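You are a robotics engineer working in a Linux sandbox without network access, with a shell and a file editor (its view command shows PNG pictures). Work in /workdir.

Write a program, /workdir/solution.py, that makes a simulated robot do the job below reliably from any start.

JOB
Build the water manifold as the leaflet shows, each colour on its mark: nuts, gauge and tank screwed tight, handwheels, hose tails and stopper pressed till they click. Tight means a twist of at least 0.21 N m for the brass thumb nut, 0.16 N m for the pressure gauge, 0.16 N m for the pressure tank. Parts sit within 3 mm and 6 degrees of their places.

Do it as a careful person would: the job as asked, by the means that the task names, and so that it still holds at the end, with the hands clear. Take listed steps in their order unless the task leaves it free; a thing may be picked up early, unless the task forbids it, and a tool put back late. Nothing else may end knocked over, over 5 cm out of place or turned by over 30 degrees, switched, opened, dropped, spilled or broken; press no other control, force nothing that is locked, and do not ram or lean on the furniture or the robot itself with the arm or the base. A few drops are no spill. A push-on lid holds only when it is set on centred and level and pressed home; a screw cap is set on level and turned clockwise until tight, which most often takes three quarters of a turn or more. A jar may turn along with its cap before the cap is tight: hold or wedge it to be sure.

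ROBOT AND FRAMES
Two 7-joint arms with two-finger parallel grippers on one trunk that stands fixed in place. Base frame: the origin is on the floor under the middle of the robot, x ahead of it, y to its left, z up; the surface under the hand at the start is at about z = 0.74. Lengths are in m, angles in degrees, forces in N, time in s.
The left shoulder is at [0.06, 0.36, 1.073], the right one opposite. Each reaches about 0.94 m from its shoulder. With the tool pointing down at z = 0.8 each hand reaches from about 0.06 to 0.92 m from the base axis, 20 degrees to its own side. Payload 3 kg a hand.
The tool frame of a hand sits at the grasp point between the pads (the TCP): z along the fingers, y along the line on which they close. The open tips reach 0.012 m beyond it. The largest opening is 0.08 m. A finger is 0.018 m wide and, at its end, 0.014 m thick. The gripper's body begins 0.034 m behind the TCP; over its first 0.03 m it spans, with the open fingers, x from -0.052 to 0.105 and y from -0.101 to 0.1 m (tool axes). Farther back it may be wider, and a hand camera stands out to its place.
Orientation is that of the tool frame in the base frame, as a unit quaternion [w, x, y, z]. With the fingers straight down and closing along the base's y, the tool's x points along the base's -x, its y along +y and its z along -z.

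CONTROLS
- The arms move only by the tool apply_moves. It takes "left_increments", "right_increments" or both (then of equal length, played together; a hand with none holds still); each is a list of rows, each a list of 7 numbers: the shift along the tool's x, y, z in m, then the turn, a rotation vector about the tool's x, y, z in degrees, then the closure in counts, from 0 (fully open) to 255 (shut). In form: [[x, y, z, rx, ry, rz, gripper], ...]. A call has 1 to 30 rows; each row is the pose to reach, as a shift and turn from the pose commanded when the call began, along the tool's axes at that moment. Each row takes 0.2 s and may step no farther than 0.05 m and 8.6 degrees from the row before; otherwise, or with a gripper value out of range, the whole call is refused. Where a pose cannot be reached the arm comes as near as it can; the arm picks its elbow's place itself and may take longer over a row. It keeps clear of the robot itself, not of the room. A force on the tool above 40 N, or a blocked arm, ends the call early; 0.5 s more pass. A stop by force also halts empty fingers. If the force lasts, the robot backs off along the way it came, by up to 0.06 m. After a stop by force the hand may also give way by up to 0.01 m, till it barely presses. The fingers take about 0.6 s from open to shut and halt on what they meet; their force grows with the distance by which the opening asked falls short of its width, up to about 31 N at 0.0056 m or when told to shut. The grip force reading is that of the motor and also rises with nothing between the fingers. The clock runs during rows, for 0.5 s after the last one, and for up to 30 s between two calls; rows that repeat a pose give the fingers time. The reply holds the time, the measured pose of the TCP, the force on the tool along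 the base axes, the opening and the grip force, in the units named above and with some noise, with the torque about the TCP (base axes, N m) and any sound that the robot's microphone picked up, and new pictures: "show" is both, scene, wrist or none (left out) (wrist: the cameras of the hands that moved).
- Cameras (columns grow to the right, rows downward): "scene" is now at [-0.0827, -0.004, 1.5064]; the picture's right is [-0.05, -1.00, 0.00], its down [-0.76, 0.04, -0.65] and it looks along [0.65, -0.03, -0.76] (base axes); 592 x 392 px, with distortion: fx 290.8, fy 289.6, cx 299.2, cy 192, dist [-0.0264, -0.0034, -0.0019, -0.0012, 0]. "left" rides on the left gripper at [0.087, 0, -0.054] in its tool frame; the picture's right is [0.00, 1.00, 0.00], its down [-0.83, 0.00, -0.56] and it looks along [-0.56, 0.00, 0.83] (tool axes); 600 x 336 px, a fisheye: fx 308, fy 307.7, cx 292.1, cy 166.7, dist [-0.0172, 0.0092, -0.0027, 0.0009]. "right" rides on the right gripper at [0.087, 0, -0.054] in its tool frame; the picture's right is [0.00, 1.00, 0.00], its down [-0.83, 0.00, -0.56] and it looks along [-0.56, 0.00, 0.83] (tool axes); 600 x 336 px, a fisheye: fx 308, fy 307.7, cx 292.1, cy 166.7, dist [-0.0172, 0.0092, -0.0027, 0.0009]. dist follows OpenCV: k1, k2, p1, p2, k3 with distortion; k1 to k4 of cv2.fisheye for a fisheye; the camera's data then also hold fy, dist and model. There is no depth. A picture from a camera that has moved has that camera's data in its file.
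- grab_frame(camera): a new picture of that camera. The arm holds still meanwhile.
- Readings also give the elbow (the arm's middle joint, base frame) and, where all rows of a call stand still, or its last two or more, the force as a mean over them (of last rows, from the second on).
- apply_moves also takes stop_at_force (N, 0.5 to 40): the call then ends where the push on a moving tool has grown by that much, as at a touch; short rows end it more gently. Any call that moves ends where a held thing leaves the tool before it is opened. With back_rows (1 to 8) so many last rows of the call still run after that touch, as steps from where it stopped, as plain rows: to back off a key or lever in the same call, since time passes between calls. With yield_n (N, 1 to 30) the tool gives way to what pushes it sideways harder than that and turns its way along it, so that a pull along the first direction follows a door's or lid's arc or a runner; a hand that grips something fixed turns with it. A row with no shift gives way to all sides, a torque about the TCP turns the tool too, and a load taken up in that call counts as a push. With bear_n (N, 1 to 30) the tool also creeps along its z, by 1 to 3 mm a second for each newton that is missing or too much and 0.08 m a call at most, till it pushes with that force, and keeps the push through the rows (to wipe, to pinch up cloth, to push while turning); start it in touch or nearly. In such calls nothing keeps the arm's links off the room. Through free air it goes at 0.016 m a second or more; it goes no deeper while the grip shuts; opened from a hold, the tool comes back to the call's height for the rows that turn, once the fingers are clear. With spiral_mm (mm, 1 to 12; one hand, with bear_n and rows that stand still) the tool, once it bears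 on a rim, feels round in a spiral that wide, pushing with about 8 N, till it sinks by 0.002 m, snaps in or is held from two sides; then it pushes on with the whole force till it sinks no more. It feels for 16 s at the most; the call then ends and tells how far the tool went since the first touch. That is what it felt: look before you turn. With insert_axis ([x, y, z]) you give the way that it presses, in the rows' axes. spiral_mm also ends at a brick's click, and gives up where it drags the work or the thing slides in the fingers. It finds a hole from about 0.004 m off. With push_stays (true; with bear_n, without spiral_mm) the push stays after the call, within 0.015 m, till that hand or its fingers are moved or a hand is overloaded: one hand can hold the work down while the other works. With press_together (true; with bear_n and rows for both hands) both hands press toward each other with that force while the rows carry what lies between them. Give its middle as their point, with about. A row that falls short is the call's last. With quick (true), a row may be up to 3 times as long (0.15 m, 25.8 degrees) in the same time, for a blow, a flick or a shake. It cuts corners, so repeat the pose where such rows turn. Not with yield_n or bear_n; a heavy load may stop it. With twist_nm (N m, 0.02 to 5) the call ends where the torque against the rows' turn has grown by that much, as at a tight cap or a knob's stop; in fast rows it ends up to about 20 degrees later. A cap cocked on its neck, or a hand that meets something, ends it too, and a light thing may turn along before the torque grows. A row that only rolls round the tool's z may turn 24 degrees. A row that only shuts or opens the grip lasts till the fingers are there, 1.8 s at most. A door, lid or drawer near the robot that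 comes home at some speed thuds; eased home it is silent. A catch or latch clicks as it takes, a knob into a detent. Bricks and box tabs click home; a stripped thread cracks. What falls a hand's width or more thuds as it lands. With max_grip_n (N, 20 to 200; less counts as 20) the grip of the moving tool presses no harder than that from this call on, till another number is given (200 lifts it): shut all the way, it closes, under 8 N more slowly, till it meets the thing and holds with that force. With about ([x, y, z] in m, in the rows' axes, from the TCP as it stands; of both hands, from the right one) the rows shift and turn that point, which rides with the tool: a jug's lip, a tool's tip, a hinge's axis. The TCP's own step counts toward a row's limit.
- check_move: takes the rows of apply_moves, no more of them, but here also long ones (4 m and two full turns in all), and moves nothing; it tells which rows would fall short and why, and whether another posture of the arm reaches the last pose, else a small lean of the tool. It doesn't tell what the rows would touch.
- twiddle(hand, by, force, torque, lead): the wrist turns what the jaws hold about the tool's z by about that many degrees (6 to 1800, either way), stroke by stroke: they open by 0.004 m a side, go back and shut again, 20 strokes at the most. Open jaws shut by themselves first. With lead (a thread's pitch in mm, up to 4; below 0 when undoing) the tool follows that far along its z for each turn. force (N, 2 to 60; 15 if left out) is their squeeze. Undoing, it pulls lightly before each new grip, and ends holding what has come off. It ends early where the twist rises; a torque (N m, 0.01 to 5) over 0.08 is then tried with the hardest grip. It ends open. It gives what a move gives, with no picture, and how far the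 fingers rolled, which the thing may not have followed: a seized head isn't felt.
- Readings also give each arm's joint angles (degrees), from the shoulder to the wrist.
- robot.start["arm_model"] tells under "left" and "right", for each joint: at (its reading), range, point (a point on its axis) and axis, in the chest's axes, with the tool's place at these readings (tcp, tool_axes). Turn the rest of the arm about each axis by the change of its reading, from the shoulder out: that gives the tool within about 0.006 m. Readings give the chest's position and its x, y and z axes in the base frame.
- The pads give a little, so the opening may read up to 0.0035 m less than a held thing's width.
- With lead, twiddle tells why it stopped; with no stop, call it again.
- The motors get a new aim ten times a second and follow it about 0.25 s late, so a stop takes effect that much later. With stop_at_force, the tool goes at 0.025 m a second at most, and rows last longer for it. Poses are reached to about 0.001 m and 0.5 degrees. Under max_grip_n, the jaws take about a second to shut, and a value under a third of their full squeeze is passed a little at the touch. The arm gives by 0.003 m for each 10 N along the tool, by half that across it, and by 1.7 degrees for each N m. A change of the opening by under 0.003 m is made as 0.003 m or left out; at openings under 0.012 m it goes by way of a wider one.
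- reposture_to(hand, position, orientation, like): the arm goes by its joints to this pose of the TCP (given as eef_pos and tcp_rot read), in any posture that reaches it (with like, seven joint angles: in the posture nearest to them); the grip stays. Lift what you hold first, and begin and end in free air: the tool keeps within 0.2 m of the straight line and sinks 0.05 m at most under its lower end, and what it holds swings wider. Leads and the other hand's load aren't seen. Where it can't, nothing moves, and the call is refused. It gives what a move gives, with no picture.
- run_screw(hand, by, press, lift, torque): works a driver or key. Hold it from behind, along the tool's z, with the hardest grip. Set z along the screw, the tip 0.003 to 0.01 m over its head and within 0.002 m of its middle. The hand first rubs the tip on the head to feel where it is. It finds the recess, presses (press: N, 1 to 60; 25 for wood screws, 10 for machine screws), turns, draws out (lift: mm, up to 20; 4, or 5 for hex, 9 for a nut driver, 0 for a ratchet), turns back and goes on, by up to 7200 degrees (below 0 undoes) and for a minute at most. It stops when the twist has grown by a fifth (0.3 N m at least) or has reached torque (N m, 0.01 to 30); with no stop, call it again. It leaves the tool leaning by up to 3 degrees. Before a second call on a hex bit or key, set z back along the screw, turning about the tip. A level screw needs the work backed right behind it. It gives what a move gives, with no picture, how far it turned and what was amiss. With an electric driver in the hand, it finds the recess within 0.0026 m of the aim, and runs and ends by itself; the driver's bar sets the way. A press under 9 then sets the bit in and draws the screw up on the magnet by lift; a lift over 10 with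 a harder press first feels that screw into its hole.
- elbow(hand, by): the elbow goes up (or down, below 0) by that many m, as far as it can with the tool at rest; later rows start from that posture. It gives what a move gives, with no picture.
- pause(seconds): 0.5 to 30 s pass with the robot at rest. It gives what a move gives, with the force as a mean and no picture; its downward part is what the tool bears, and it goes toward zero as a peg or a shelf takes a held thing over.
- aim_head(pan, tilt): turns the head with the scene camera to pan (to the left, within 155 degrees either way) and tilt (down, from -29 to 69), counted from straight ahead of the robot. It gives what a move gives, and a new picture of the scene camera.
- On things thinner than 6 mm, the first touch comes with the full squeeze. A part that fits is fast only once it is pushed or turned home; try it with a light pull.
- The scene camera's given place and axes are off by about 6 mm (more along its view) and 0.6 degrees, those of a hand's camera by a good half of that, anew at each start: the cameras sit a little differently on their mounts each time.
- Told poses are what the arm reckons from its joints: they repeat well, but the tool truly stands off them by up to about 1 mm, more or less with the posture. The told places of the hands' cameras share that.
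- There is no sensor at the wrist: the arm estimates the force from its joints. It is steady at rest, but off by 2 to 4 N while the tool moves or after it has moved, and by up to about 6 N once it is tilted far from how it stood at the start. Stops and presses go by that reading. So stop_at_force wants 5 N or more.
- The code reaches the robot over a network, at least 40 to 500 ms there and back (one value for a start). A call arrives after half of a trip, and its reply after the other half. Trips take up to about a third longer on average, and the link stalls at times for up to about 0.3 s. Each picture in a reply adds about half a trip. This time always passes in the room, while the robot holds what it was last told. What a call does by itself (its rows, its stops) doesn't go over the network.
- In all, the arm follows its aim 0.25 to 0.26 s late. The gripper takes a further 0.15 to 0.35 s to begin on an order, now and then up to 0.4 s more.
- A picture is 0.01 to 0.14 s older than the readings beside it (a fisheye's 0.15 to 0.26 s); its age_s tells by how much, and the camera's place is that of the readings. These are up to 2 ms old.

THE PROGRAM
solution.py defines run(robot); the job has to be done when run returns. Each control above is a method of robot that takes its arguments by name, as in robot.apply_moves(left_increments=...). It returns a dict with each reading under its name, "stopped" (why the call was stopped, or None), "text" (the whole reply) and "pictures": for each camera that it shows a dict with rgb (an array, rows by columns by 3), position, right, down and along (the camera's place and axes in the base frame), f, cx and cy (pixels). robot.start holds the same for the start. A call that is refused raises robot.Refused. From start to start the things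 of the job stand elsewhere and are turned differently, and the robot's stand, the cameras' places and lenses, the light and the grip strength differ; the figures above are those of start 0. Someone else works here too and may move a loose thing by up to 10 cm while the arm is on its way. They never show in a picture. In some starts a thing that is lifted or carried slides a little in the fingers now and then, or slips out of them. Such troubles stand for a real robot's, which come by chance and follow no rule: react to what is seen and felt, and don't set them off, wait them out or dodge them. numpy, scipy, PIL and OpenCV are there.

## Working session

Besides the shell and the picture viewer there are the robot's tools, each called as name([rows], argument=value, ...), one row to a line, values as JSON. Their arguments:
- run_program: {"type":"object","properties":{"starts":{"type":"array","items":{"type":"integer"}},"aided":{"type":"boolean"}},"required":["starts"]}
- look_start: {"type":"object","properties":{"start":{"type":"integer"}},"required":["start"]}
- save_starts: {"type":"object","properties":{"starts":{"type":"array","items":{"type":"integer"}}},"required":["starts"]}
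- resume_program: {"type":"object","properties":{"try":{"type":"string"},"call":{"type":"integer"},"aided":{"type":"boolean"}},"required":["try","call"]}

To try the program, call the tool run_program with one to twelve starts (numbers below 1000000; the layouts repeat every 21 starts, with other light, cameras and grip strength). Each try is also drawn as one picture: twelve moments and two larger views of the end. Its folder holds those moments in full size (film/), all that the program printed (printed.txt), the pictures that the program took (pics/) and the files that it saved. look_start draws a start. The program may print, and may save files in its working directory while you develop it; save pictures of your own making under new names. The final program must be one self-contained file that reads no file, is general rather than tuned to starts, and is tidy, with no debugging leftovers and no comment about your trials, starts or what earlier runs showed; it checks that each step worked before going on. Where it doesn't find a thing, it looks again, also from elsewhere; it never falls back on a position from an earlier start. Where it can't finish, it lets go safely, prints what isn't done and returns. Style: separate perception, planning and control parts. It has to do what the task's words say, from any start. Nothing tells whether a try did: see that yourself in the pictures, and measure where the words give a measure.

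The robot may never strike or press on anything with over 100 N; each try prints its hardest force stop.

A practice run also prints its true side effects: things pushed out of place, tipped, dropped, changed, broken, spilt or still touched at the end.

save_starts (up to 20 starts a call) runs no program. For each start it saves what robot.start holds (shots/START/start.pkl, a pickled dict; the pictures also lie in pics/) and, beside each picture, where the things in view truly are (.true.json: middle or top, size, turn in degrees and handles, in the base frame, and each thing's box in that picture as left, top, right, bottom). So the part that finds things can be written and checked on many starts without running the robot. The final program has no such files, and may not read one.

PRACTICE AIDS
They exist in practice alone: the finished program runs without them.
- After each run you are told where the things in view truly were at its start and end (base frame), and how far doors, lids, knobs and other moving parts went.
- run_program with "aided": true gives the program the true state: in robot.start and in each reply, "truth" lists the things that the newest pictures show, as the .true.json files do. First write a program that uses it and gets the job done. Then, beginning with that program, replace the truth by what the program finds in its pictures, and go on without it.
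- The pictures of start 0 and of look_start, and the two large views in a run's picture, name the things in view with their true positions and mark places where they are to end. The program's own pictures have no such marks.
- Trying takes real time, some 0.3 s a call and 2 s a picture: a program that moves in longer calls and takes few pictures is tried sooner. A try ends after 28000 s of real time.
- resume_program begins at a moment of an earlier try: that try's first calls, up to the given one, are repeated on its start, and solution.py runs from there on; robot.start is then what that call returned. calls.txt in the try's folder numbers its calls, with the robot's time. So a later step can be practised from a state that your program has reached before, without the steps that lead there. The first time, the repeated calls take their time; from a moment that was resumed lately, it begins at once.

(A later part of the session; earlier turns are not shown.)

```bash
cd /workdir; cat dev/src/40_scene.py
```

```text
# ======================================================================================
# Perception: the cameras' errors, the furniture and the parts
# ======================================================================================

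BOARD_TOP = BENCH_HEIGHT + BOARD_HEIGHT
BLOCK_TOP = BOARD_TOP + BLOCK_HEIGHT


class Calibration:
    """How far one arm's camera, joints and fingers truly stand off their told places, and how it shows white."""

    SPRINGS = np.r_[springs([4 * MM] * 3 + [0.5] * 3), 1 / np.radians([0.1] * 7)]

    def __init__(self, chain):
        self.chain, self.errors, self.fingers, self.white = chain, np.zeros(13), Pose(), USUAL_WHITE

    @property
    def mount(self):
        return Pose(self.errors[:3], spun(self.errors[3:6]))

    def deflection(self, joints):
        return self.chain.deflection(joints, self.errors[6:])

    def slopes(self, view, centre):
        """The camera's shift and turn about `centre` for each of the errors."""
        _, _, axes, points = self.chain.forward(view.joints[None])
        axes, points = np.vstack([view.pose.R.T, axes[0]]), np.vstack([[view.pose.p] * 3, points[0]])
        return np.vstack([np.hstack([view.pose.R.T, np.zeros((3, 3))]), np.hstack([np.cross(axes, centre - points), axes])]).T

    def learn_white(self, views, block):
        line = block.apply([[x * MM, 4 * MM, 0] for x in range(-140, 141, 10)])
        self.white = np.median(np.vstack([sample(v.shades, v.project(line[None]))[0][v.shows(line)] for v in views]), 0)

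    def learn_fingers(self, views):
        """Fits the dark pads of the open hand to what stays the same in all its views."""
        view, light = views[0], np.sqrt(np.median([view.rgb for view in views], 0).mean(2)).astype(np.float32)
        edges = PAD_EDGES + view.gap / 2 * LEFT
        edges = view.tool.apply(np.vstack([edges, edges[:, ::-1] * [1, -1, 1]]))
        points = np.linspace(edges[:, 0], edges[:, 1], 6)
        tangents, shift = np.tile(unit(edges[:, 1] - edges[:, 0]), (len(points), 1)), np.zeros(3)
        for reach in (9, 5, 3):
            scan = Scan(view, np.vstack(points) + shift, tangents, reach)
            _, offsets, peaked = scan.peaks(-scan.fall(sample(light, scan.lines), 2))
            shift += Borders(scan.slopes, offsets, peaked).step(0.2 * reach, np.eye(3) / (2 * MM), shift)
        self.fingers = self.fingers.shifted(shift @ view.tool.R * [1, 0, 1])   # along y the fingers have play
        say("fingers", view.side, self.fingers.p / MM)  #DBG


def calibrate(calibrations, views, block):
    """Fits the errors of both arms and the block's pose to the block's marks in the views."""
    start, moved = Body(MARKS, block), np.zeros(6 + 2 * 13)
    stiffness = np.diag(np.r_[springs((0.05, 0.05, 0.3 * MM, 0.01, 0.01, 30)), Calibration.SPRINGS, Calibration.SPRINGS])
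    marks = start
    for reach in (10, 7, 4, 2, 2):
        many = []
        for view in views:
            borders = find_borders(view, marks, reach)
            own = -borders.slopes @ calibrations[view.side].slopes(view, marks.centre)
            many.append(replace(borders, slopes=np.hstack([borders.slopes, *(own * (side == view.side) for side in SIDES)])))
        borders = Borders.joined(many)
        step = borders.step(0.4 * reach, stiffness, moved)
        moved += step
        marks = Body(MARKS, block.turned(spun(moved[3:6]), start.centre).shifted(moved[:3]))
        for side, errors in zip(SIDES, moved[6:].reshape(2, 13)):
            calibrations[side].errors = errors.copy()
            if reach == 7:
                calibrations[side].learn_white([view for view in views if view.side == side], marks.pose)
        for view in views:
            view.calibrate(calibrations[view.side])
    return borders.judge(marks, step)


def rectangle(x, y):
    return np.array(list(itertools.product(x, y, [0]))) * MM


def find_block(views):
    """The block's rough pose by the pattern of its marks, or None."""
    top = rectangle((-150, 150), (-55, 52))
    marks = [solid for solid in MARKS.solids if solid.colour in (RED, BLUE)]
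    pattern = [(RED, -0.15, top), (BLUE, -0.15, top), (GREY, 0.15, top),
               *((solid.colour, 1, solid.corners) for solid in marks), *((GREY, 0, solid.corners) for solid in marks)]
    plan = FloorPlan(views, BLOCK_TOP, (0.55, 0), (0.35, 0.5), cell=4 * MM)
    pose, _ = plan.match(pattern, range(0, 360, 6))
    pose, score = plan.match(pattern, heading(pose.x) + np.arange(-4, 5))
    say("block", round(score, 2))  #DBG
    return pose if score > 0.25 else None


def find_board(views, block):
    """The board's pose by its rim, or None."""
    pattern = [(BENCH, 1, rectangle((-445, 445), (-185, 190))), (BENCH, -1, rectangle((-420, 420), (-165, 165))),
               (BENCH, 0, rectangle((-395, 395), (-145, 140)))]
    pose, score = FloorPlan(views, BOARD_TOP, block.p, (0.4, 0.65), cell=4 * MM).match(pattern, np.arange(-120, -60, 2))
    say("board", round(score, 2))  #DBG
    return fit_pose(Body(BOARD, pose), views, (8, 5, 3), FLAT, others=[Body(BLOCK, block)]).body.pose if score > 0.15 else None


def find_leaflet(views, board):
    """The leaflet's pose by its lower edge, or None."""
    pattern = [(GREY, -1, rectangle((-240, 240), (-20, 20))), (GREY, 1, rectangle((-210, 210), (0, 20)))]
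    plan = FloorPlan(views, BENCH_HEIGHT + 4 * MM, board.apply([0, 0.27, 0]), (0.15, 0.45), cell=4 * MM)
    pose, score = plan.match(pattern, np.arange(-115, -65, 2))
    sheet = Body(LEAFLET, pose @ Pose(R=turn(AHEAD, LEAFLET_SLOPE)))
    say("leaflet", round(score, 2))  #DBG
    return fit_pose(sheet, views, (10, 6, 3), FLAT).body.pose if score > 0.3 else None


class Scene:
    """What is known of the workplace: the furniture, the loose parts and the slots that are filled or were tried."""

    ZONE = ((-0.56, 0.56), (-0.23, 0.42))

    def __init__(self, block, board, leaflet, filled, tried=(), hands=()):
        self.block, self.board, self.leaflet = block, board, leaflet
        self.filled, self.tried, self.loose, self.hands = filled, tried, [], hands

    def installed(self, slot):
        return Body(slot.kind.installed, slot.pose(self.block, slot.kind.seated))

    def bodies(self, *without):
        """Everything that stands on the bench, without the given loose parts and slots."""
        back_sheet = self.leaflet.turned(turn(UP, 180), self.leaflet.apply(2 * LEAFLET.middle))
        return [Body(BLOCK, self.block), Body(HOLDERS, self.board), Body(LEAFLET, self.leaflet), Body(LEAFLET, back_sheet),
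                *(self.installed(slot) for slot in self.filled if slot not in without),
                *(body for body in self.loose if body not in without)]

    def floor(self, points):
        """The height of bench, board or block under each point."""
        def over(pose, solid):
            local = pose.local(points)[..., :2]
            return ((local > solid.bounds[0][:2]) & (local < solid.bounds[1][:2])).all(-1)
        return np.select([over(self.block, BLOCK.solids[1]), over(self.board, BOARD.solids[0])], [BLOCK_TOP, BOARD_TOP], BENCH_HEIGHT)

    def in_zone(self, point):
        return all(low < value < high for value, (low, high) in zip(self.board.local(point), self.ZONE))

    def missing(self):
        """The kinds of which not every piece is accounted for."""
        known = [thing.kind for thing in self.loose + self.filled + [hand.load for hand in self.hands if hand.load]]
        return [kind for kind in [PLATE, *ROUND_PARTS] if known.count(kind) < kind.count]


def resting(kind, axes, spot, floor):
    """A body with these axes that has its middle over `spot` and its lowest point at height `floor`."""
    lowest = ((kind.skin - kind.middle) @ axes[2]).min()
    return Body(kind, Pose(np.r_[spot[:2], floor - lowest] - axes @ kind.middle, axes))


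def best_views(views, point, count):
    """The views that show the point from nearest and most steeply."""
    rim = point + circle(0.025, 0, 6)
    merits = [view.shows(rim).mean() ** 2 * unit(view.pose.p - point)[2] / norm(view.pose.p - point) for view in views]
    return [views[i] for i in np.argsort(merits)[::-1][:count] if merits[i] > 0.35 * max(merits)]


def blobs_in(views, scene, known):
    """The patches of colour that no known body accounts for, the largest first."""
    found = []
    for view in views:
        nadir = np.r_[view.pose.p[:2], BOARD_TOP + 15 * MM]
        chip = Chip(view, nadir, 1.3 * norm(view.pose.p - nadir), known, cell=2.5 * MM, hiding=False)
        found += [(area * unit(view.pose.p - point)[2] ** 2, colour, point) for area, colour, point in chip.blobs()
                  if 90 < area < 8000 and scene.in_zone(point)]
    return sorted(found, key=lambda blob: -blob[0])


def weigh(body, chips):
    """The evidence for the body in square mm, and its share of what could show of the body."""
    evidence, shown, whole = sum(chip.evidence(body) for chip in chips)
    return evidence, evidence / max(shown, 0.3 * whole, 1)


def floor_gap(body, scene):
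    return np.percentile(body.skin[:, 2] - scene.floor(body.skin), 1)


def plausibility(body, scene):
    """Less than 1 for a body that floats, sinks into the floor, stands on its head or leans."""
    gap = floor_gap(body, scene)
    leans = min(abs(body.tilt - tilt) for tilt in body.kind.rests) > (0.5 if body.kind.length < 0.02 or body.tilt < 30 else 15)
    borne = np.interp(abs(gap) / MM, (1, 4, 13, 18), (1, 0.7, 0.7, 0.4))
    return borne * (0.75 if body.tilt > 110 else 1) * (0.8 if leans else 1)


def guesses_at(kinds, centre, floor, chips):
    """The few ways in which parts of these kinds would best explain the colours round a spot."""
    span = np.arange(-27, 28, 1.5)
    shifts = np.array(list(itertools.product(span, span, (0, -9, 8)))) * MM
    moves = [(chip.project(centre + shifts) - chip.half)[None] for chip in chips]
    scored = []
    for kind in kinds:
        for tilt in kind.rests + kind.leans:
            for yaw in range(0, 360, 360 if tilt % 180 == 0 else 15 if kind.length > 0.02 else 45):
                body = resting(kind, turn(UP, yaw) @ turn(LEFT, tilt), centre, floor)
                sums = sum(chip.evidence_when_shifted(body, move)[0] for chip, move in zip(chips, moves))
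                scored.append((sums.max() * (1 if tilt in kind.rests else 0.85), Body(kind, body.pose.shifted(shifts[sums.argmax()]))))
    scored.sort(key=lambda guess: -guess[0])
    guesses = []
    for score, body in scored:
        alike = [other for other in guesses if other.kind is body.kind]
        distinct = all(angle_between(body.pose.z, other.pose.z) > 35 for other in alike)
        if score > (0.6 if alike else 0.5) * scored[0][0] > 0 and (body.tilt < 1 or not alike or distinct and len(guesses) < 4):
            guesses.append(body)
    return guesses


def identify(kinds, spot, views, scene, known):
    """The part of these kinds that best explains the views round a spot, or None."""
    centre = np.r_[spot[:2], scene.floor(spot) + 18 * MM]
    views = best_views(views, centre, 4)
    if not views:
        return None
    chips = [Chip(view, centre, 0.035 + max(kind.radius for kind in kinds), known) for view in views]
    fits = []
    for guess in guesses_at(kinds, centre, scene.floor(spot), chips):
        fits.append(fit_pose(guess, views, others=known))
        free = fits[-1].body
        if (gap := floor_gap(free, scene)) < -MM:
            fits[-1] = fit_pose(Body(free.kind, free.pose.shifted(-gap * UP)), views, (4, 3, 2, 2), AT_HEIGHT, others=known)
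        if round(guess.tilt) in guess.kind.rests:
            flat = resting(guess.kind, turn(UP, heading(free.pose.z)) @ turn(LEFT, guess.tilt), free.centre, scene.floor(free.centre))
            fits.append(fit_pose(flat, views, (4, 3, 2, 2), RESTING, others=known))
    results = [(weigh(fit.body, chips), fit) for fit in fits]
    results = [(evidence * (1 - fit.error) * plausibility(fit.body, scene), share, fit) for (evidence, share), fit in results]
    if not results:
        return None
    best, share, fit = max(results, key=lambda result: result[0])
    rivals = [score for score, _, other in results if other.body.kind is not fit.body.kind]
    fit.body.doubtful = max(rivals, default=0) > 0.75 * best or plausibility(fit.body, scene) < 0.6 or fit.body.tilt > 120
    fit.body.note = (share, fit.agreement, fit.error, [(r[2].body.kind.name, round(r[2].body.tilt), round(heading(r[2].body.pose.z)), round(r[0])) for r in results])  #DBG
    return fit.body if share > 0.37 and fit.agreement > 0.35 else None


def find_plate(scene, views):
    """The keeper plate, where the views show it lying loose, or None."""
    pattern = [(GREY, -0.5, rectangle((-165, 165), (-28, 28))), (GREY, 1, rectangle((-149, 149), (-16, 16)))]
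    plan = FloorPlan(views, BOARD_TOP + 13 * MM, scene.board.p, (0.4, 0.6), cell=4 * MM)
    pose, score = plan.match(pattern, range(0, 180, 3))
    fit = fit_pose(Body(PLATE, pose.shifted(-5 * MM * UP)), views, leeway=UNROLLED, axes=pose.R, others=scene.bodies())
    say("plate", round(score, 2), round(fit.agreement, 2), fit.body.pose.p, fit.body.tilt)  #DBG
    return fit.body if score > 0.4 and fit.agreement > 0.4 else None


def find_parts(scene, views):
    """Adds to the scene the missing parts that the views show; one may also have stayed in the slot that is next."""
    slot = next((slot for slot in SLOTS if slot not in scene.filled), None)
    if slot and slot.kind in scene.missing() and slot in scene.tried:
        share, proud = see_slot(slot, best_views(views, scene.installed(slot).centre, 2) or views, scene)
        if share > 0.6 and proud > -2.5 * MM:
            scene.filled.append(slot)
    if PLATE in scene.missing() and (plate := find_plate(scene, views)):
        scene.loose.append(plate)
    failed = []
    for _ in range(3):
        before = len(scene.loose)
        for _, colour, spot in blobs_in(views, scene, scene.bodies()) if scene.missing() else ():
            kinds = [kind for kind in scene.missing() if colour in kind.colours]
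            explained = any(norm(body.skin[:, :2] - spot[:2]).min() < 0.02 for body in scene.loose[before:])
            if kinds and not explained and not any(colour == c and norm(spot - p) < 0.012 for c, p in failed):
                body = identify(kinds, spot, views, scene, scene.bodies())
                if body and norm((body.centre - spot)[:2]) > 0.015:
                    body = identify(kinds, body.centre, views, scene, scene.bodies())
                if body:
                    scene.loose.append(body)
                else:
                    failed.append((colour, spot))
        if len(scene.loose) == before:
            break


def share_in(view, body, others):
    """How well the view bears the body out, from -1 to 1; about 0 where it does not show the body's place."""
    if view.pose.local(body.centre)[2] < 0.03 or not view.shows(body.skin[::20]).any():
        return 0.0
    return weigh(body, [Chip(view, body.centre, 1.3 * body.kind.radius, others)])[1]


def forget_moved(scene, views):
    """Takes the loose parts out of the scene that the views no longer show in their places; returns them."""
    moved = []
    for body in scene.loose:
        clear = [view for view in views if view.steepness(body.centre) < 55 and view.shows(body.skin[::20]).mean() > 0.6]
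        if clear and max(share_in(view, body, scene.bodies(body)) for view in clear) < -0.1:
            moved.append(body)
    scene.loose = [body for body in scene.loose if body not in moved]
    return moved


def confirm(body, view, scene):
    """The loose part as a close view shows it, or None if it is not there."""
    others = scene.bodies(body)
    if body.kind is not PLATE:
        body = identify([body.kind], body.centre, [view, *body.views[:3]], scene, others)
    if body is None:
        return None
    fit = fit_pose(body, [view], (4, 3, 2, 2), TOUCH_UP, others=others)
    say("confirm", body.kind.name, "ag %.2f share %.2f" % (fit.agreement, share_in(view, fit.body, others)), "shift", (fit.body.centre - body.centre) / MM)  #DBG
    return replace(fit.body, views=body.views) if fit.agreement > 0.35 and share_in(view, fit.body, others) > 0.3 else None


def see_load(load, views, scene):
    """Where the views show a held part to be in the hand; the first view is the holder's own."""
    tool, body, others = views[0].tool, Body(load.kind, views[0].tool @ load.pose), scene.bodies()
    firm = fit_pose(body, views, (8, 5, 3, 2, 2), IN_HAND, tool.R, others)
    slid = fit_pose(body, views, (18, 12, 8, 6, 4, 3, 2, 2), SLID_IN_HAND, tool.R, others)
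    if min(firm.agreement, slid.agreement) < 0.35 and max(firm.agreement, slid.agreement) < 0.6:
        starts = [Body(body.kind, body.pose.turned(turn(tool.y, angle), tool.p).shifted(-sag * UP))
                  for angle, sag in itertools.product((-24, -12, 0, 12, 24), (0, 8 * MM))]
        likeliest = max(starts, key=lambda start: sum(share_in(view, start, []) for view in views))
        other = fit_pose(likeliest, views, (12, 8, 6, 4, 3, 2, 2), SLID_IN_HAND, tool.R, others)
        slid = min(slid, other, key=lambda fit: fit.error)
    fit = slid if slid.error < firm.error - 0.17 and slid.support > 12 else firm
    say("load", load.kind.name, "firm %.2f slid %.2f ag %.2f n %d" % (firm.error, slid.error, fit.agreement, fit.support), "was", load.pose.p / MM, load.pose.z, "is", tool.local(fit.body.pose.p) / MM, fit.body.pose.z @ tool.R)  #DBG
    return replace(load, pose=tool.inverse() @ fit.body.pose) if fit.agreement > 0.35 else load


def fit_marks(scene, block, views, leeway, held=()):
    """The block's marks fitted to the views, leaving out what the parts hide of them."""
    marks = Body(MARKS, block.shifted((BLOCK_TOP - block.p[2]) * UP))
    others = [*held, *(Body(slot.kind.installed, slot.pose(marks.pose, slot.kind.seated)) for slot in scene.filled)]
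    fit = fit_pose(marks, views, (8, 5, 3, 2, 2), leeway, others=others)
    if fit.agreement < 0.75:
        fit = min(fit, fit_pose(marks, views, (24, 16, 10, 6, 4, 2, 2), leeway, others=others), key=lambda fit: fit.error)
    return fit


def follow_block(scene, views, held=()):
    """Brings the block's pose up to date; tells whether the views show its marks about where they were."""
    fit = fit_marks(scene, scene.block, views, NUDGED, held)
    say("block ag %.2f n %d" % (fit.agreement, fit.support), (fit.body.pose.p - scene.block.p) / MM, round(wrap(heading(fit.body.pose.x) - heading(scene.block.x)), 2))  #DBG
    if found := fit.agreement > 0.5 and fit.support > 15:
        scene.block = fit.body.pose
    return found


def see_slot(slot, views, scene):
    """How well the views bear out that the slot holds its part, from -1 to 1, and how far above its seat that is."""
    seated, others = scene.installed(slot), [scene.installed(other) for other in scene.filled if (other.x, other.y) != (slot.x, slot.y)]
    starts = [Body(seated.kind, seated.pose.shifted(proud * UP)) for proud in np.arange(0, slot.kind.lodged - slot.kind.seated, 6 * MM)]
    start = max(starts, key=lambda start: sum(share_in(view, start, others) for view in views))
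    fit = fit_pose(start, views, (10, 6, 4, 2, 2), IN_SLOT, others=others)
    share = np.mean([share_in(view, fit.body, others) for view in views])
    say("slot", str(slot), "ag %.2f n %d share %.2f" % (fit.agreement, fit.support, share), (fit.body.pose.p - seated.pose.p) / MM)  #DBG
    return share, fit.body.pose.p[2] - seated.pose.p[2]
```

```bash
cd /workdir; sed -n 1,260p dev/src/50_planning.py
```

```text
# ======================================================================================
# Planning: grips, hand-overs, resting places and routes (costs are in seconds)
# ======================================================================================

LEAST_ROOM, AMPLE_ROOM, TRAVEL_ROOM = 2 * MM, 7 * MM, 15 * MM
FENCE = 0.59               # how far the hands may go to either side of the board's middle
ARM_FENCE = 0.48           # and how far the elbows and wrists may
HOVER = 70 * MM
ROW_SHIFT, ROW_TURN, ROW_ROLL = 45 * MM, 8.0, 23.0
FIRST_STROKE = 170         # degrees by which a tippy part is screwed in before the hand lets go
HAND_OVER_COST, SET_DOWN_COST = 20, 60

# By how many mm a grip is raised, by how many more the fingertips may be stopped by what lies beneath, and the cost.
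GRIP_DEPTHS = ((0, 0, 0), (2, 0, 0.4), (4, 0, 1.6), (6, 0, 3.6), (7.5, 0, 5.6), (9, 0, 8), (9, 2.5, 70))
GRIP_SLACKS = ((16, 0), (9, 3), (5, 8))   # by how many mm the fingers open wider than the part, and the cost


@dataclass
class Load:
    """A held part: its pose in the tool frame, and its width between the fingers."""
    kind: Kind
    pose: Pose
    width: float

    @property
    def box(self):
        points = self.pose.apply(self.kind.skin)
        return np.column_stack([points.min(0), points.max(0)])[None]


@dataclass
class Aim:
    """A pose for a hand and the opening of its fingers there."""
    hand: "Hand"
    tool: Pose
    opening: float
    cost: float = 0.0
    load: Load = None          # what the hand will hold once it shuts there
    body: Body = None          # the loose part that this is

    def dearer(self, cost, **changes):
        return replace(self, cost=self.cost + cost, **changes)


def cheapest(aims):
    return min(filter(None, aims), key=lambda aim: aim.cost, default=None)


def swept_hand(opening):
    """The room that the hand needs to come and go along its own axis."""
    boxes = hand_boxes(opening)
    boxes[:, 2, 0] = boxes[:, 2, 0].min() - HOVER
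    return boxes


def gripping_hand(width, opening):
    """The boxes of an open hand, and those of its fingers when they are shut on this width."""
    return np.vstack([hand_boxes(width)[:FINGER_BOXES], hand_boxes(opening)])


@cache
def hand_skin(width, opening):
    return np.vstack([cuboid(GREY, *box / MM, spacing=5 if i < 2 * FINGER_BOXES else 12).skin
                      for i, box in enumerate(gripping_hand(width, opening))])


def box_distance(points, boxes):
    """The least distance between the points and the boxes; zero if a point lies inside."""
    squares = np.zeros((len(boxes), len(points)))
    for values, (low, high) in zip(points.T, boxes.transpose(1, 2, 0)[..., None]):
        squares += (values - np.minimum(np.maximum(values, low), high)) ** 2
    return np.sqrt(squares.min(initial=1))


class Obstacles:
    """Everything on the bench, as points."""

    def __init__(self, scene, *without):
        self.scene = scene
        self.points = np.vstack([body.skin for body in scene.bodies(*without) + [Body(BOARD_RIM, scene.board)]])

    def room(self, tool, boxes):
        """How far boxes in the tool frame stay off everything. The floor is known best, so its gap counts more."""
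        corners = tool.apply(box_corners(boxes).reshape(-1, 3))
        fenced = corners[(corners[:, 2] < 1.05) | (np.abs(corners[:, 1]) > 0.55)]
        bounds = min((corners[:, 2] - self.scene.floor(corners)).min(), FENCE - np.abs(self.scene.board.local(fenced)[:, 0]).max(initial=0))
        if bounds < 0:
            return bounds
        near = ((self.points > corners.min(0) - TRAVEL_ROOM) & (self.points < corners.max(0) + TRAVEL_ROOM)).all(1)
        return min(3 * bounds, box_distance(tool.local(self.points[near]), boxes), TRAVEL_ROOM)


def lies_on(upper, lower):
    if norm(upper.centre - lower.centre) > upper.kind.radius + lower.kind.radius:
        return False
    above, below = np.nonzero(cdist(upper.skin[:, :2], lower.skin[:, :2]) < 2 * MM)
    return len(above) > 20 and (upper.skin[above, 2] - lower.skin[below, 2]).mean() > 4 * MM


def plate_grips(pose):
    for roll, shift in itertools.product((0, -7, 7, -12, 12), (0, -52, 52)):
        yield pose.apply([shift * MM, 0, 6 * MM]), turn(pose.x, roll) @ -pose.z, turn(pose.x, roll) @ pose.y, 32


def side_grips(body):
    pose = body.pose
    beneath = swing(UP, pose.z) @ AHEAD if body.tilt % 180 < 1 else unit(pose.z[2] * pose.z - UP)
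    for azimuth in range(0, 360, 15):
        closing = np.cross(pose.z, turn(pose.z, azimuth) @ beneath)
        for height, width, slants in body.kind.grips:
            for slant in {*slants, np.clip(round(body.tilt), min(slants), max(slants))}:
                yield pose.p + height * MM * pose.z, turn(closing, -slant) @ -pose.z, closing, width


def end_grips(body):
    if body.kind.flat_ends and 50 < body.tilt < 130:
        axis = body.pose.z
        closing = unit(axis * [1, 1, 0]) if abs(axis[2]) < 0.25 else axis
        for roll, aside in itertools.product(range(-45, 46, 15), (0, -4, 4)):
            pointing = turn(closing, roll) @ unit(closing[2] * closing - UP)
            place = body.centre + aside * MM * np.cross(closing, pointing)
            yield place, pointing, closing, body.kind.length / MM + 15 * norm(closing - axis)


def grip_poses(body):
    """Poses of a hand that could take the body from above, with the width between its fingers."""
    grips = plate_grips(body.pose) if body.kind is PLATE else [*side_grips(body), *end_grips(body)]
    return [(Pose(place, axes_from(pointing, sign * closing)), width * MM)
            for place, pointing, closing, width in grips if -pointing[2] > np.cos(np.radians(50)) for sign in (1, -1)]


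def ways_to_rest(load):
    """The load resting at the origin on a level top, in each way that keeps the hand clear of that top."""
    axis, corners = tool_axes() @ load.pose.z, box_corners(hand_boxes(load.width + 10 * MM)).reshape(-1, 3)
    bodies = [resting(load.kind, swing(axis, turn(UP, heading(axis)) @ turn(LEFT, tilt) @ UP) @ tool_axes() @ load.pose.R, (0, 0), 0)
              for tilt in load.kind.rests if abs(angle_between(axis, UP) - tilt) < 48]
    return [body for body in bodies if body.pose.apply(load.pose.local(corners))[:, 2].min() > 0]


def pinches_cleanly(load):
    """Whether only the pads meet the part when the hand shuts on it."""
    points = load.pose.apply(load.kind.skin)
    return box_distance(points, swept_hand(load.width + 2 * MM)) > 0


def pushes(body):
    """Points on the axis of a loose part and level directions in which it could be pushed there."""
    directions = [turn(UP, heading(body.pose.z) + angle) @ AHEAD for angle in (0, 90, 180, 270)]
    ends = body.pose.apply([[0, 0, 0.13 * body.kind.length], [0, 0, 0.87 * body.kind.length]]) if 50 < body.tilt < 130 else ()
    return [*((body.centre, direction) for direction in directions), *itertools.product(ends, directions[1::2])]


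def pushed(body, point, shift):
    """Where the part ends up as a point on its axis is pushed along; its other end trails behind."""
    arm = 2 * (point - body.centre)
    swivel = heading(arm + shift) - heading(arm) if norm(arm) > MM else 0
    return Body(body.kind, body.pose.turned(turn(UP, swivel), point).shifted(shift))


def fingertip_poses(body, point, direction):
    """Poses of a shut hand whose tips stand just behind the part, ready for a push."""
    local = flat_pose(point, heading(direction)).local(body.skin)
    tips = point + (local[np.abs(local[:, 1]) < 15 * MM, 0].min() - 20 * MM) * direction
    tips[2] = max(min(point[2], body.centre[2]) - 5 * MM, body.skin[:, 2].min() + 4 * MM)
    leaning = [turn(turn(UP, azimuth) @ direction, 15) @ -UP for azimuth in range(0, 360, 45)]
    return [Pose(tips, tool_axes(heading(direction) + spin, pointing)).backed(FINGER_REACH)
            for spin in range(0, 360, 90) for pointing in [-UP, *leaning]]


def slant_of(tool):
    return angle_between(tool.z, -UP)


def opening_for(width, slack):
    return min(width + slack, WIDEST_OPENING)


def leg(start, goal, spin_change):
    """Rows from one pose to another, with the spare spin as a quick roll half-way."""
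    spin, tilt = spin_of(start.R), 1.3 * angle_between(start.z, goal.z)
    count = 2 * int(np.ceil(max(norm(goal.p - start.p) / ROW_SHIFT, tilt / (0.8 * ROW_TURN), 1) / 2))
    limit = count * 0.8 * (ROW_TURN - tilt / count)
    roll = spin_change - np.clip(spin_change, -limit, limit)
    rolls = int(np.ceil(abs(roll) / ROW_ROLL))
    stations = [(t, 0) for t in range(1, count // 2 + 1)] + [(count // 2, i / rolls) for i in range(1, rolls + 1)] \
        + [(t, 1) for t in range(count // 2 + 1, count + 1)]
    return [Pose(start.p + (goal.p - start.p) * t / count,
                 tool_axes(spin + (spin_change - roll) * t / count + roll * rolled, start.z + (goal.z - start.z) * t / count))
            for t, rolled in stations]


def line(start, goal, step=ROW_SHIFT):
    """Rows straight from one pose to a near one."""
    rotation = Rotation.from_matrix(goal.R @ start.R.T).as_rotvec()
    count = int(np.ceil(max(norm(goal.p - start.p) / step, np.degrees(norm(rotation)) / ROW_TURN, 1)))
    return [start.turned(spun(t * rotation)).shifted(t * (goal.p - start.p)) for t in np.arange(1, count + 1) / count]


def outer_boxes(hand):
    return np.vstack([hand_boxes(hand.gap), *([hand.load.box] if hand.load else [])])


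def route(hand, goal, obstacles=None):
    """Rows that take a hand to the goal, as low over the obstacles as is safe; None if there is no way."""
    start, boxes = hand.tool, outer_boxes(hand)
    if start.is_near(goal, 20 * MM, 20):
        return line(start, goal)
    spin_change = hand.chain.spin_change(hand.joints, start, goal)
    best, best_room = None, LEAST_ROOM
    for level in min(start.p[2], goal.p[2]) + np.arange(0, 0.25, 0.02):
        first, last = (pose.shifted(UP * max(level - pose.p[2], 0)) for pose in (start, goal))
        across = leg(first, last, spin_change)
        room = min(obstacles.room(pose, boxes) for pose in halved([first] + across)) if obstacles else TRAVEL_ROOM
        if room > best_room:
            rise, descent = (line(a, b) if norm(a.p - b.p) else [] for a, b in ((start, first), (last, goal)))
            best, best_room = rise + across + descent, room
        if room >= TRAVEL_ROOM:
            break
    return best


def halved(poses):
    """The poses, and those half-way between them."""
    return poses + [Pose((a.p + b.p) / 2, axes_from(a.z + b.z, a.y + b.y)) for a, b in zip(poses, poses[1:])]


def sticks_out(hand, joints, scene):
    """For rows of joint angles, whether the elbow or the wrist is too far out to the side."""
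    lateral = hand.outward * (hand.chain.forward(joints)[3][..., 1] - scene.board.p[1])
    return lateral[:, 3:6].max(1) > np.maximum(ARM_FENCE, lateral[:, 0] + 0.05)


def keeps_posture(hand, poses, scene):
    """Whether the arm follows the poses within its range, with its elbow kept in, and does not end up twisted."""
    path = hand.chain.track(hand.joints, poses)
    spare = np.minimum(path - hand.chain.range[:, 0], hand.chain.range[:, 1] - path).min()
    return spare > np.radians(2) and abs(path[-1, 2]) < np.radians(45) and not (scene and sticks_out(hand, path, scene).any())


def aloft(hand, pose):
    """The pose, raised so far that the arm may go by its joints there."""
    return pose.shifted(UP * max(0.96 + (hand.load.kind.radius if hand.load else 0) - pose.p[2], 0))


def swings_clear(hand, joints, obstacles):
    """Whether the hand meets nothing while all joints turn evenly to these angles."""
    places, axes, _, _ = hand.chain.forward(np.linspace(hand.joints, joints, 16))
    return all(obstacles.room(Pose(p, R), outer_boxes(hand)) >= LEAST_ROOM for p, R in zip(places, axes))


def viewpoint(hand, target, spin, distance, lean):
    """The pose from which the hand's camera looks at the target; leaning makes it look more steeply."""
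    axes = tool_axes(spin, turn(UP, spin) @ turn(LEFT, lean) @ -UP)
    return Pose(target - axes @ hand.camera.apply([0, 0, distance]), axes)


def parking_pose(hand):
    return Pose([0.54, 0.4 * hand.outward, 1.22], tool_axes(-20 * hand.outward))
```

```bash
cd /workdir; sed -n 261,510p dev/src/50_planning.py
```

```text
def overview_pose(hand, attempt):
    return Pose([0.4 + 0.05 * (attempt % 2), (0.15 - 0.1 * (attempt % 3)) * hand.outward, 1.06], tool_axes())


def survey_poses(hand, block, attempt):
    """Poses that show the block from several sides, and then the hand's half of the bench."""
    side, aside = hand.outward, (0, 0.04, -0.04)[attempt % 3]
    stations = [(-0.01, 0, BLOCK_TOP, 0, 0.28, 0), (0, 0.02, BLOCK_TOP, -80, 0.26, 0), (0, 0.06, BLOCK_TOP, 80, 0.28, 10),
                (0, 0.04, BLOCK_TOP, 0, 0.22, 25), (-0.13, 0.05, BOARD_TOP, 0, 0.28, 25), (-0.10, 0.32, BOARD_TOP, 0, 0.28, 25),
                (0.04, 0.32, BOARD_TOP, 0, 0.28, 10), (0.17, 0.32, BOARD_TOP, 0, 0.3, 0), (0.18, 0.08, BOARD_TOP, 0, 0.3, 0)]
    return [viewpoint(hand, np.array([block.p[0] + x, block.p[1] + side * (y + aside), z]), side * spin, distance, lean)
            for x, y, z, spin, distance, lean in stations]


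class Planner:
    """Chooses the next pose from the state of the scene and the hands."""

    def __init__(self, scene, hands):
        self.scene, self.hands = scene, hands
        self.refused, self.onward_costs = [], {}

    def start_afresh(self):
        self.refused, self.onward_costs = [], {}

    def refuse(self, aim):
        """Keeps later plans away from a pose that did not work."""
        self.refused.append(aim)
        self.onward_costs = {}

    def other(self, hand):
        return self.hands[1 - self.hands.index(hand)]

    def slot_for(self, kind):
        return next(slot for slot in SLOTS if slot.kind is kind and slot not in self.scene.filled)

    def within_reach(self, aims):
        """The aims that their hands can take, each with the cost of getting there."""
        found = []
        for hand in self.hands:
            own = [aim for aim in aims if aim.hand is hand
                   and not any(bad.hand is hand and bad.tool.is_near(aim.tool, 25 * MM, 10) for bad in self.refused)]
            if own:
                now, joints_now = hand.tool, hand.joints
                joints_there, solved_there = hand.chain.solve([aim.tool for aim in own])
                solved_there &= ~sticks_out(hand, joints_there, self.scene)
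                for aim, there, joints, short in zip(own, solved_there, *hand.chain.solve([aim.tool.backed(HOVER) for aim in own])):
                    wrist = aim.tool.backed(0.2).p
                    crossing = max(-hand.outward * wrist[1], -hand.outward * aim.tool.p[1] - 0.08)
                    cramping = 0.32 - norm((wrist - hand.chain.shoulder)[:2])
                    if there and short and wrist[0] > 0.2 and cramping < 0.04 and crossing < 0.28:
                        travel = 3 * norm(aim.tool.p - now.p) + 0.6 * abs(joints[6] - joints_now[6])
                        found.append(aim.dearer(travel + slant_of(aim.tool) / 5 + 30 * max(crossing, 0) + 200 * max(cramping, 0)))
        return sorted(found, key=lambda aim: aim.cost)

    @staticmethod
    def with_room(aim, obstacles, short=0.0):
        """The aim with a cost for its lack of room, or None if it has too little; the hand may stop a little short."""
        room = obstacles.room(aim.tool.shifted(short * UP), swept_hand(aim.opening))
        return aim.dearer(1.5 * max(AMPLE_ROOM - room, 0) / MM) if room >= LEAST_ROOM else None

    def best(self, aims, complete):
        """The cheapest of the aims once `complete` has added what else each costs, or has ruled it out."""
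        best = None
        for aim in self.within_reach(aims):
            if best and aim.cost >= best.cost:
                break
            best = cheapest([best, complete(aim)])
        return best

    def fetch(self, kind):
        """The grip on a part of this kind, or else on a part that is in the way of one; None if there is neither."""
        wanted = [body for body in self.scene.loose if body.kind is kind]
        if aim := cheapest(self.grip(body) for body in wanted):
            return aim
        for body in wanted:
            distances = {other: cdist(body.skin[::9], other.skin[::9]).min() for other in self.scene.loose if other is not body}
            near = sorted((other for other in distances if distances[other] < 0.12), key=distances.get)
            for away in [[other] for other in near] + [near]:
                if self.grip(body, away) and (aim := cheapest(self.grip(other, wanted=False) for other in away)):
                    return aim
        return None

    def grip(self, body, away=(), wanted=True):
        """The best grip on a loose part, as if the parts `away` were gone; a wanted one should lead on to its slot."""
        if any(lies_on(other, body) for other in self.scene.loose if other is not body and other not in away):
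            return None
        obstacles, slot = Obstacles(self.scene, body, *away), self.slot_for(body.kind)
        carrying = 10 * norm(slot.pose(self.scene.block, 0).p - body.centre)

        def complete(aim):
            choices = []
            for (back, short, cost), (slack, extra) in itertools.product(GRIP_DEPTHS, GRIP_SLACKS):
                if not choices or choices[-1].cost > aim.cost + cost + extra:
                    tool, width = aim.tool.shifted(back * MM * unit(UP - aim.tool.y[2] * aim.tool.y)), aim.opening
                    load = Load(body.kind, tool.inverse() @ body.pose, width)
                    choice = aim.dearer(cost + extra, tool=tool, load=load, opening=opening_for(width, slack * MM))
                    choice = self.with_room(choice, obstacles, short * MM)
                    shut = tool.shifted(short * MM * UP), hand_boxes(width)[:FINGER_BOXES]
                    if choice and pinches_cleanly(load) and obstacles.room(*shut) > MM:
                        choices.append(cheapest(choices + [choice]))
            return choices[-1].dearer(self.onward_cost(aim.hand, choices[-1].load) if wanted else 0) if choices else None

        return self.best([Aim(hand, tool, width, carrying + 800 * max(norm((tool.p - body.centre)[:2]) - 0.03, 0), body=body)
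                          for tool, width in grip_poses(body) for hand in self.hands], complete)

    def nudge(self, body):
        """The aims between which shut fingertips push a cramped part to where it can be gripped, or None."""
        everything, others = Obstacles(self.scene), Obstacles(self.scene, body)
        standing = others.points[(others.points[:, 2] > BOARD_TOP + MM) & (norm(others.points - body.centre) < 0.3)]
        choices = []
        for distance, (point, direction) in itertools.product((0.05, 0.08, 0.12, 0.18), pushes(body)):
            shifts = np.linspace(0, distance, 6)[:, None] * direction
            way = [pushed(body, point, shift) for shift in shifts]
            gaps = [cdist(step.skin[::4], standing).min(initial=1) for step in way]
            if min(gaps) < min(gaps[0] - MM, 5 * MM) or not self.scene.in_zone(way[-1].centre):
                continue

            def end_of(aim):
                return replace(aim, tool=aim.tool.shifted(shifts[-1] + 8 * MM * direction), body=way[-1])

            def complete(aim):
                clear = all(self.with_room(replace(aim, tool=aim.tool.shifted(shift)), others) for shift in shifts)
                return self.with_room(aim, everything) if clear and self.within_reach([end_of(aim)]) else None

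            aim = self.best([Aim(hand, tool, 0, body=body) for tool in fingertip_poses(body, point, direction) for hand in self.hands], complete)
            if aim and (grip := self.grip(way[-1], [body], wanted=False)):
                choices.append((grip.cost + aim.cost / 2 + 100 * distance, aim, end_of(aim)))
        return min(choices, key=lambda choice: choice[0])[1:] if choices else None

    def onward_cost(self, hand, load):
        """What it takes to get a part from this grip into its slot."""
        key = (hand, load.kind, *np.round(np.r_[load.pose.p / (4 * MM), 8 * load.pose.z]).astype(int))
        if key not in self.onward_costs:
            if seating := self.seating(hand, load):
                self.onward_costs[key] = slant_of(seating.tool) / 3
            elif meeting := self.hand_over(hand, load):
                self.onward_costs[key] = HAND_OVER_COST + meeting[1].cost
            else:
                self.onward_costs[key] = SET_DOWN_COST if ways_to_rest(load) else 3 * SET_DOWN_COST
        return self.onward_costs[key]

    def seating(self, hand, load):
        """The pose in which the hand has put its load into the slot, or None."""
        kind = load.kind
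        if angle_between(load.pose.z, -UP) > (8 if kind.is_tippy else 32):
            return None
        seat, obstacles = self.slot_for(kind).pose(self.scene.block, kind.entered), Obstacles(self.scene)
        aims = [Aim(hand, seat.turned(turn(UP, yaw)) @ load.pose.inverse(), opening_for(load.width, slack * MM), cost)
                for yaw in range(0, 360, 180 if kind is PLATE else 15) for slack, cost in ((14, 0), (7, 2))]

        def complete(aim):
            if kind.is_tippy and hand.chain.roll_range(hand.chain.solve([aim.tool])[0][0])[1] < FIRST_STROKE:
                return None
            return self.with_room(aim, obstacles, 2 * MM)

        return self.best(aims, complete)

    def taking_poses(self, load):
        """Poses in the holder's tool frame in which the other hand can take the load by its head, with their cost."""
        height, width, _ = load.kind.grips[0]
        axis = load.pose.z
        across = np.cross(axis, UP) if 20 < angle_between(axis, UP) < 160 else LEFT
        holder = np.vstack([hand_boxes(load.width)[:FINGER_BOXES], swept_hand(opening_for(load.width, 10 * MM))])
        opening = opening_for(width * MM, 14 * MM)
        for azimuth in (0, 180, 90, 270):
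            for back in np.arange(0, min(load.kind.length + 4 * MM - height * MM, 7 * MM), 3 * MM):
                tool = Pose(load.pose.p + (height * MM + back) * axis, axes_from(-axis, turn(axis, azimuth) @ across))
                room = box_distance(tool.apply(hand_skin(width * MM, opening)), holder)
                if room >= 1.5 * LEAST_ROOM:
                    yield tool, opening, Load(load.kind, tool.inverse() @ load.pose, width * MM), (back + 2 * max(AMPLE_ROOM - room, 0)) / MM
                if room >= AMPLE_ROOM:
                    break

    def hand_over(self, giver, load):
        """The aims of both hands at which the other takes the load so that it can seat it, or None."""
        if load.kind is PLATE or angle_between(load.pose.z, -UP) < 60:
            return None
        taker, obstacles, pairs = self.other(giver), Obstacles(self.scene), []
        for relative, opening, taken, cost in self.taking_poses(load):
            if not self.seating(taker, taken):
                continue
            onward = UP - relative.z
            below = np.cross(onward, UP + relative.z if norm(UP + relative.z) > 0.3 else AHEAD)
            for x, z, twist in itertools.product((0, 0.08), (0.95, 1.0, 1.05), (0, -30, 30, 90, -90, 180)):
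                toward = -giver.outward * LEFT
                axes = axes_from(toward, turn(toward, twist) @ np.cross(toward, -UP)) @ axes_from(onward, below).T
                tool = Pose([np.clip(self.scene.board.p[0] - 0.07, 0.42, 0.5) + x, 0, z], axes)
                extra = cost + 40 * (x + z - 0.95) + abs(twist) / 15
                pairs.append((Aim(giver, tool, opening_for(load.width, 10 * MM), extra), Aim(taker, tool @ relative, opening, extra, taken)))
        in_reach = {aim.tool for aim in self.within_reach([aim for pair in pairs for aim in pair])}
        for give, take in sorted(pairs, key=lambda pair: pair[0].cost):
            poses = ((give.tool, np.vstack([swept_hand(give.opening), load.box])), (take.tool, swept_hand(take.opening)))
            if {give.tool, take.tool} <= in_reach and all(obstacles.room(*pose) >= TRAVEL_ROOM for pose in poses):
                return give, take
        return None

    def resting_place(self, hand, load):
        """The pose in which the hand has set its load down on a free spot from which it can go on, or None."""
        scene, kind, obstacles = self.scene, load.kind, Obstacles(self.scene)
        others = np.array([body.centre for body in scene.loose] + [scene.block.p])
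        grid = scene.board.apply([[x * MM, y * MM, 0] for x in range(-390, 391, 30) for y in range(-130, 131, 26)])
        ways = [flat_pose((0, 0, 0), spin) @ body.pose for body in ways_to_rest(load) for spin in range(0, 360, 45)]
        aims, grip = [], load.pose.inverse()
        for spot in grid[(cdist(grid[:, :2], obstacles.points[obstacles.points[:, 2] > BOARD_TOP + MM, :2][::5]).min(1) > 0.03)]:
            crowding = 60 * (np.maximum(0.13 - norm(others - spot), 0).sum() + max(abs(spot[1]) - 0.18, 0))
            for way in ways:
                body = Body(kind, way.shifted(spot))
                aims.append(Aim(hand, body.pose @ grip, opening_for(load.width, 10 * MM), crowding + 30 * (body.tilt > 170), body=body))
        trials = itertools.count()

        def complete(aim):
            around = box_distance(aim.body.pose.local(obstacles.points), np.column_stack([kind.skin.min(0), kind.skin.max(0)])[None])
            if around < AMPLE_ROOM or not self.with_room(aim, obstacles, MM):
                return None
            aim = aim.dearer(max(TRAVEL_ROOM - around, 0) / MM)
            return aim if next(trials) > 150 or self.leads_on(aim.body, obstacles) else aim.dearer(SET_DOWN_COST)

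        return self.best(aims, complete)

    def leads_on(self, body, obstacles):
        """Whether a nearly upright hand can take the part in a grip that leads on to its slot."""
        aims = [Aim(hand, tool, opening_for(width, 16 * MM), load=Load(body.kind, tool.inverse() @ body.pose, width))
                for tool, width in grip_poses(body) if slant_of(tool) < 12 for hand in self.hands]
        return any(self.with_room(aim, obstacles, 8 * MM) and self.onward_cost(aim.hand, aim.load) < SET_DOWN_COST
                   for aim in self.within_reach(aims))

    def over(self, slot, height, opening):
        """An upright hand over the slot, with its TCP at this height over the block, or None."""
        spot, obstacles = slot.pose(self.scene.block, height).p, Obstacles(self.scene, slot)
        aims = [Aim(hand, Pose(spot, tool_axes(spin)), opening, 20 * norm(hand.tool.p - spot)) for hand in self.hands for spin in range(0, 360, 10)]
        return self.best(aims, lambda aim: self.with_room(aim, obstacles))

    def lookouts(self, spot):
        """Aims of an empty hand that show a spot from its left and from its right."""
        obstacles, aims, spot = Obstacles(self.scene), [], np.r_[spot[:2], BOARD_TOP]
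        for offset in (0.07, -0.07):
            choices = [Aim(hand, viewpoint(hand, spot + offset * LEFT, spin, distance, lean), hand.gap, (25 - lean) / 2 + abs(spin) / 20)
                       for hand in self.hands if not hand.load and (not aims or hand is aims[0].hand)
                       for spin, distance, lean in itertools.product((0, -45, 45), (0.24, 0.29), (20, 10, 0))]
            aim = self.best(choices, lambda aim: aim if obstacles.room(aim.tool, hand_boxes(aim.opening)) >= TRAVEL_ROOM else None)
            aims += [aim] if aim else []
        return aims
```

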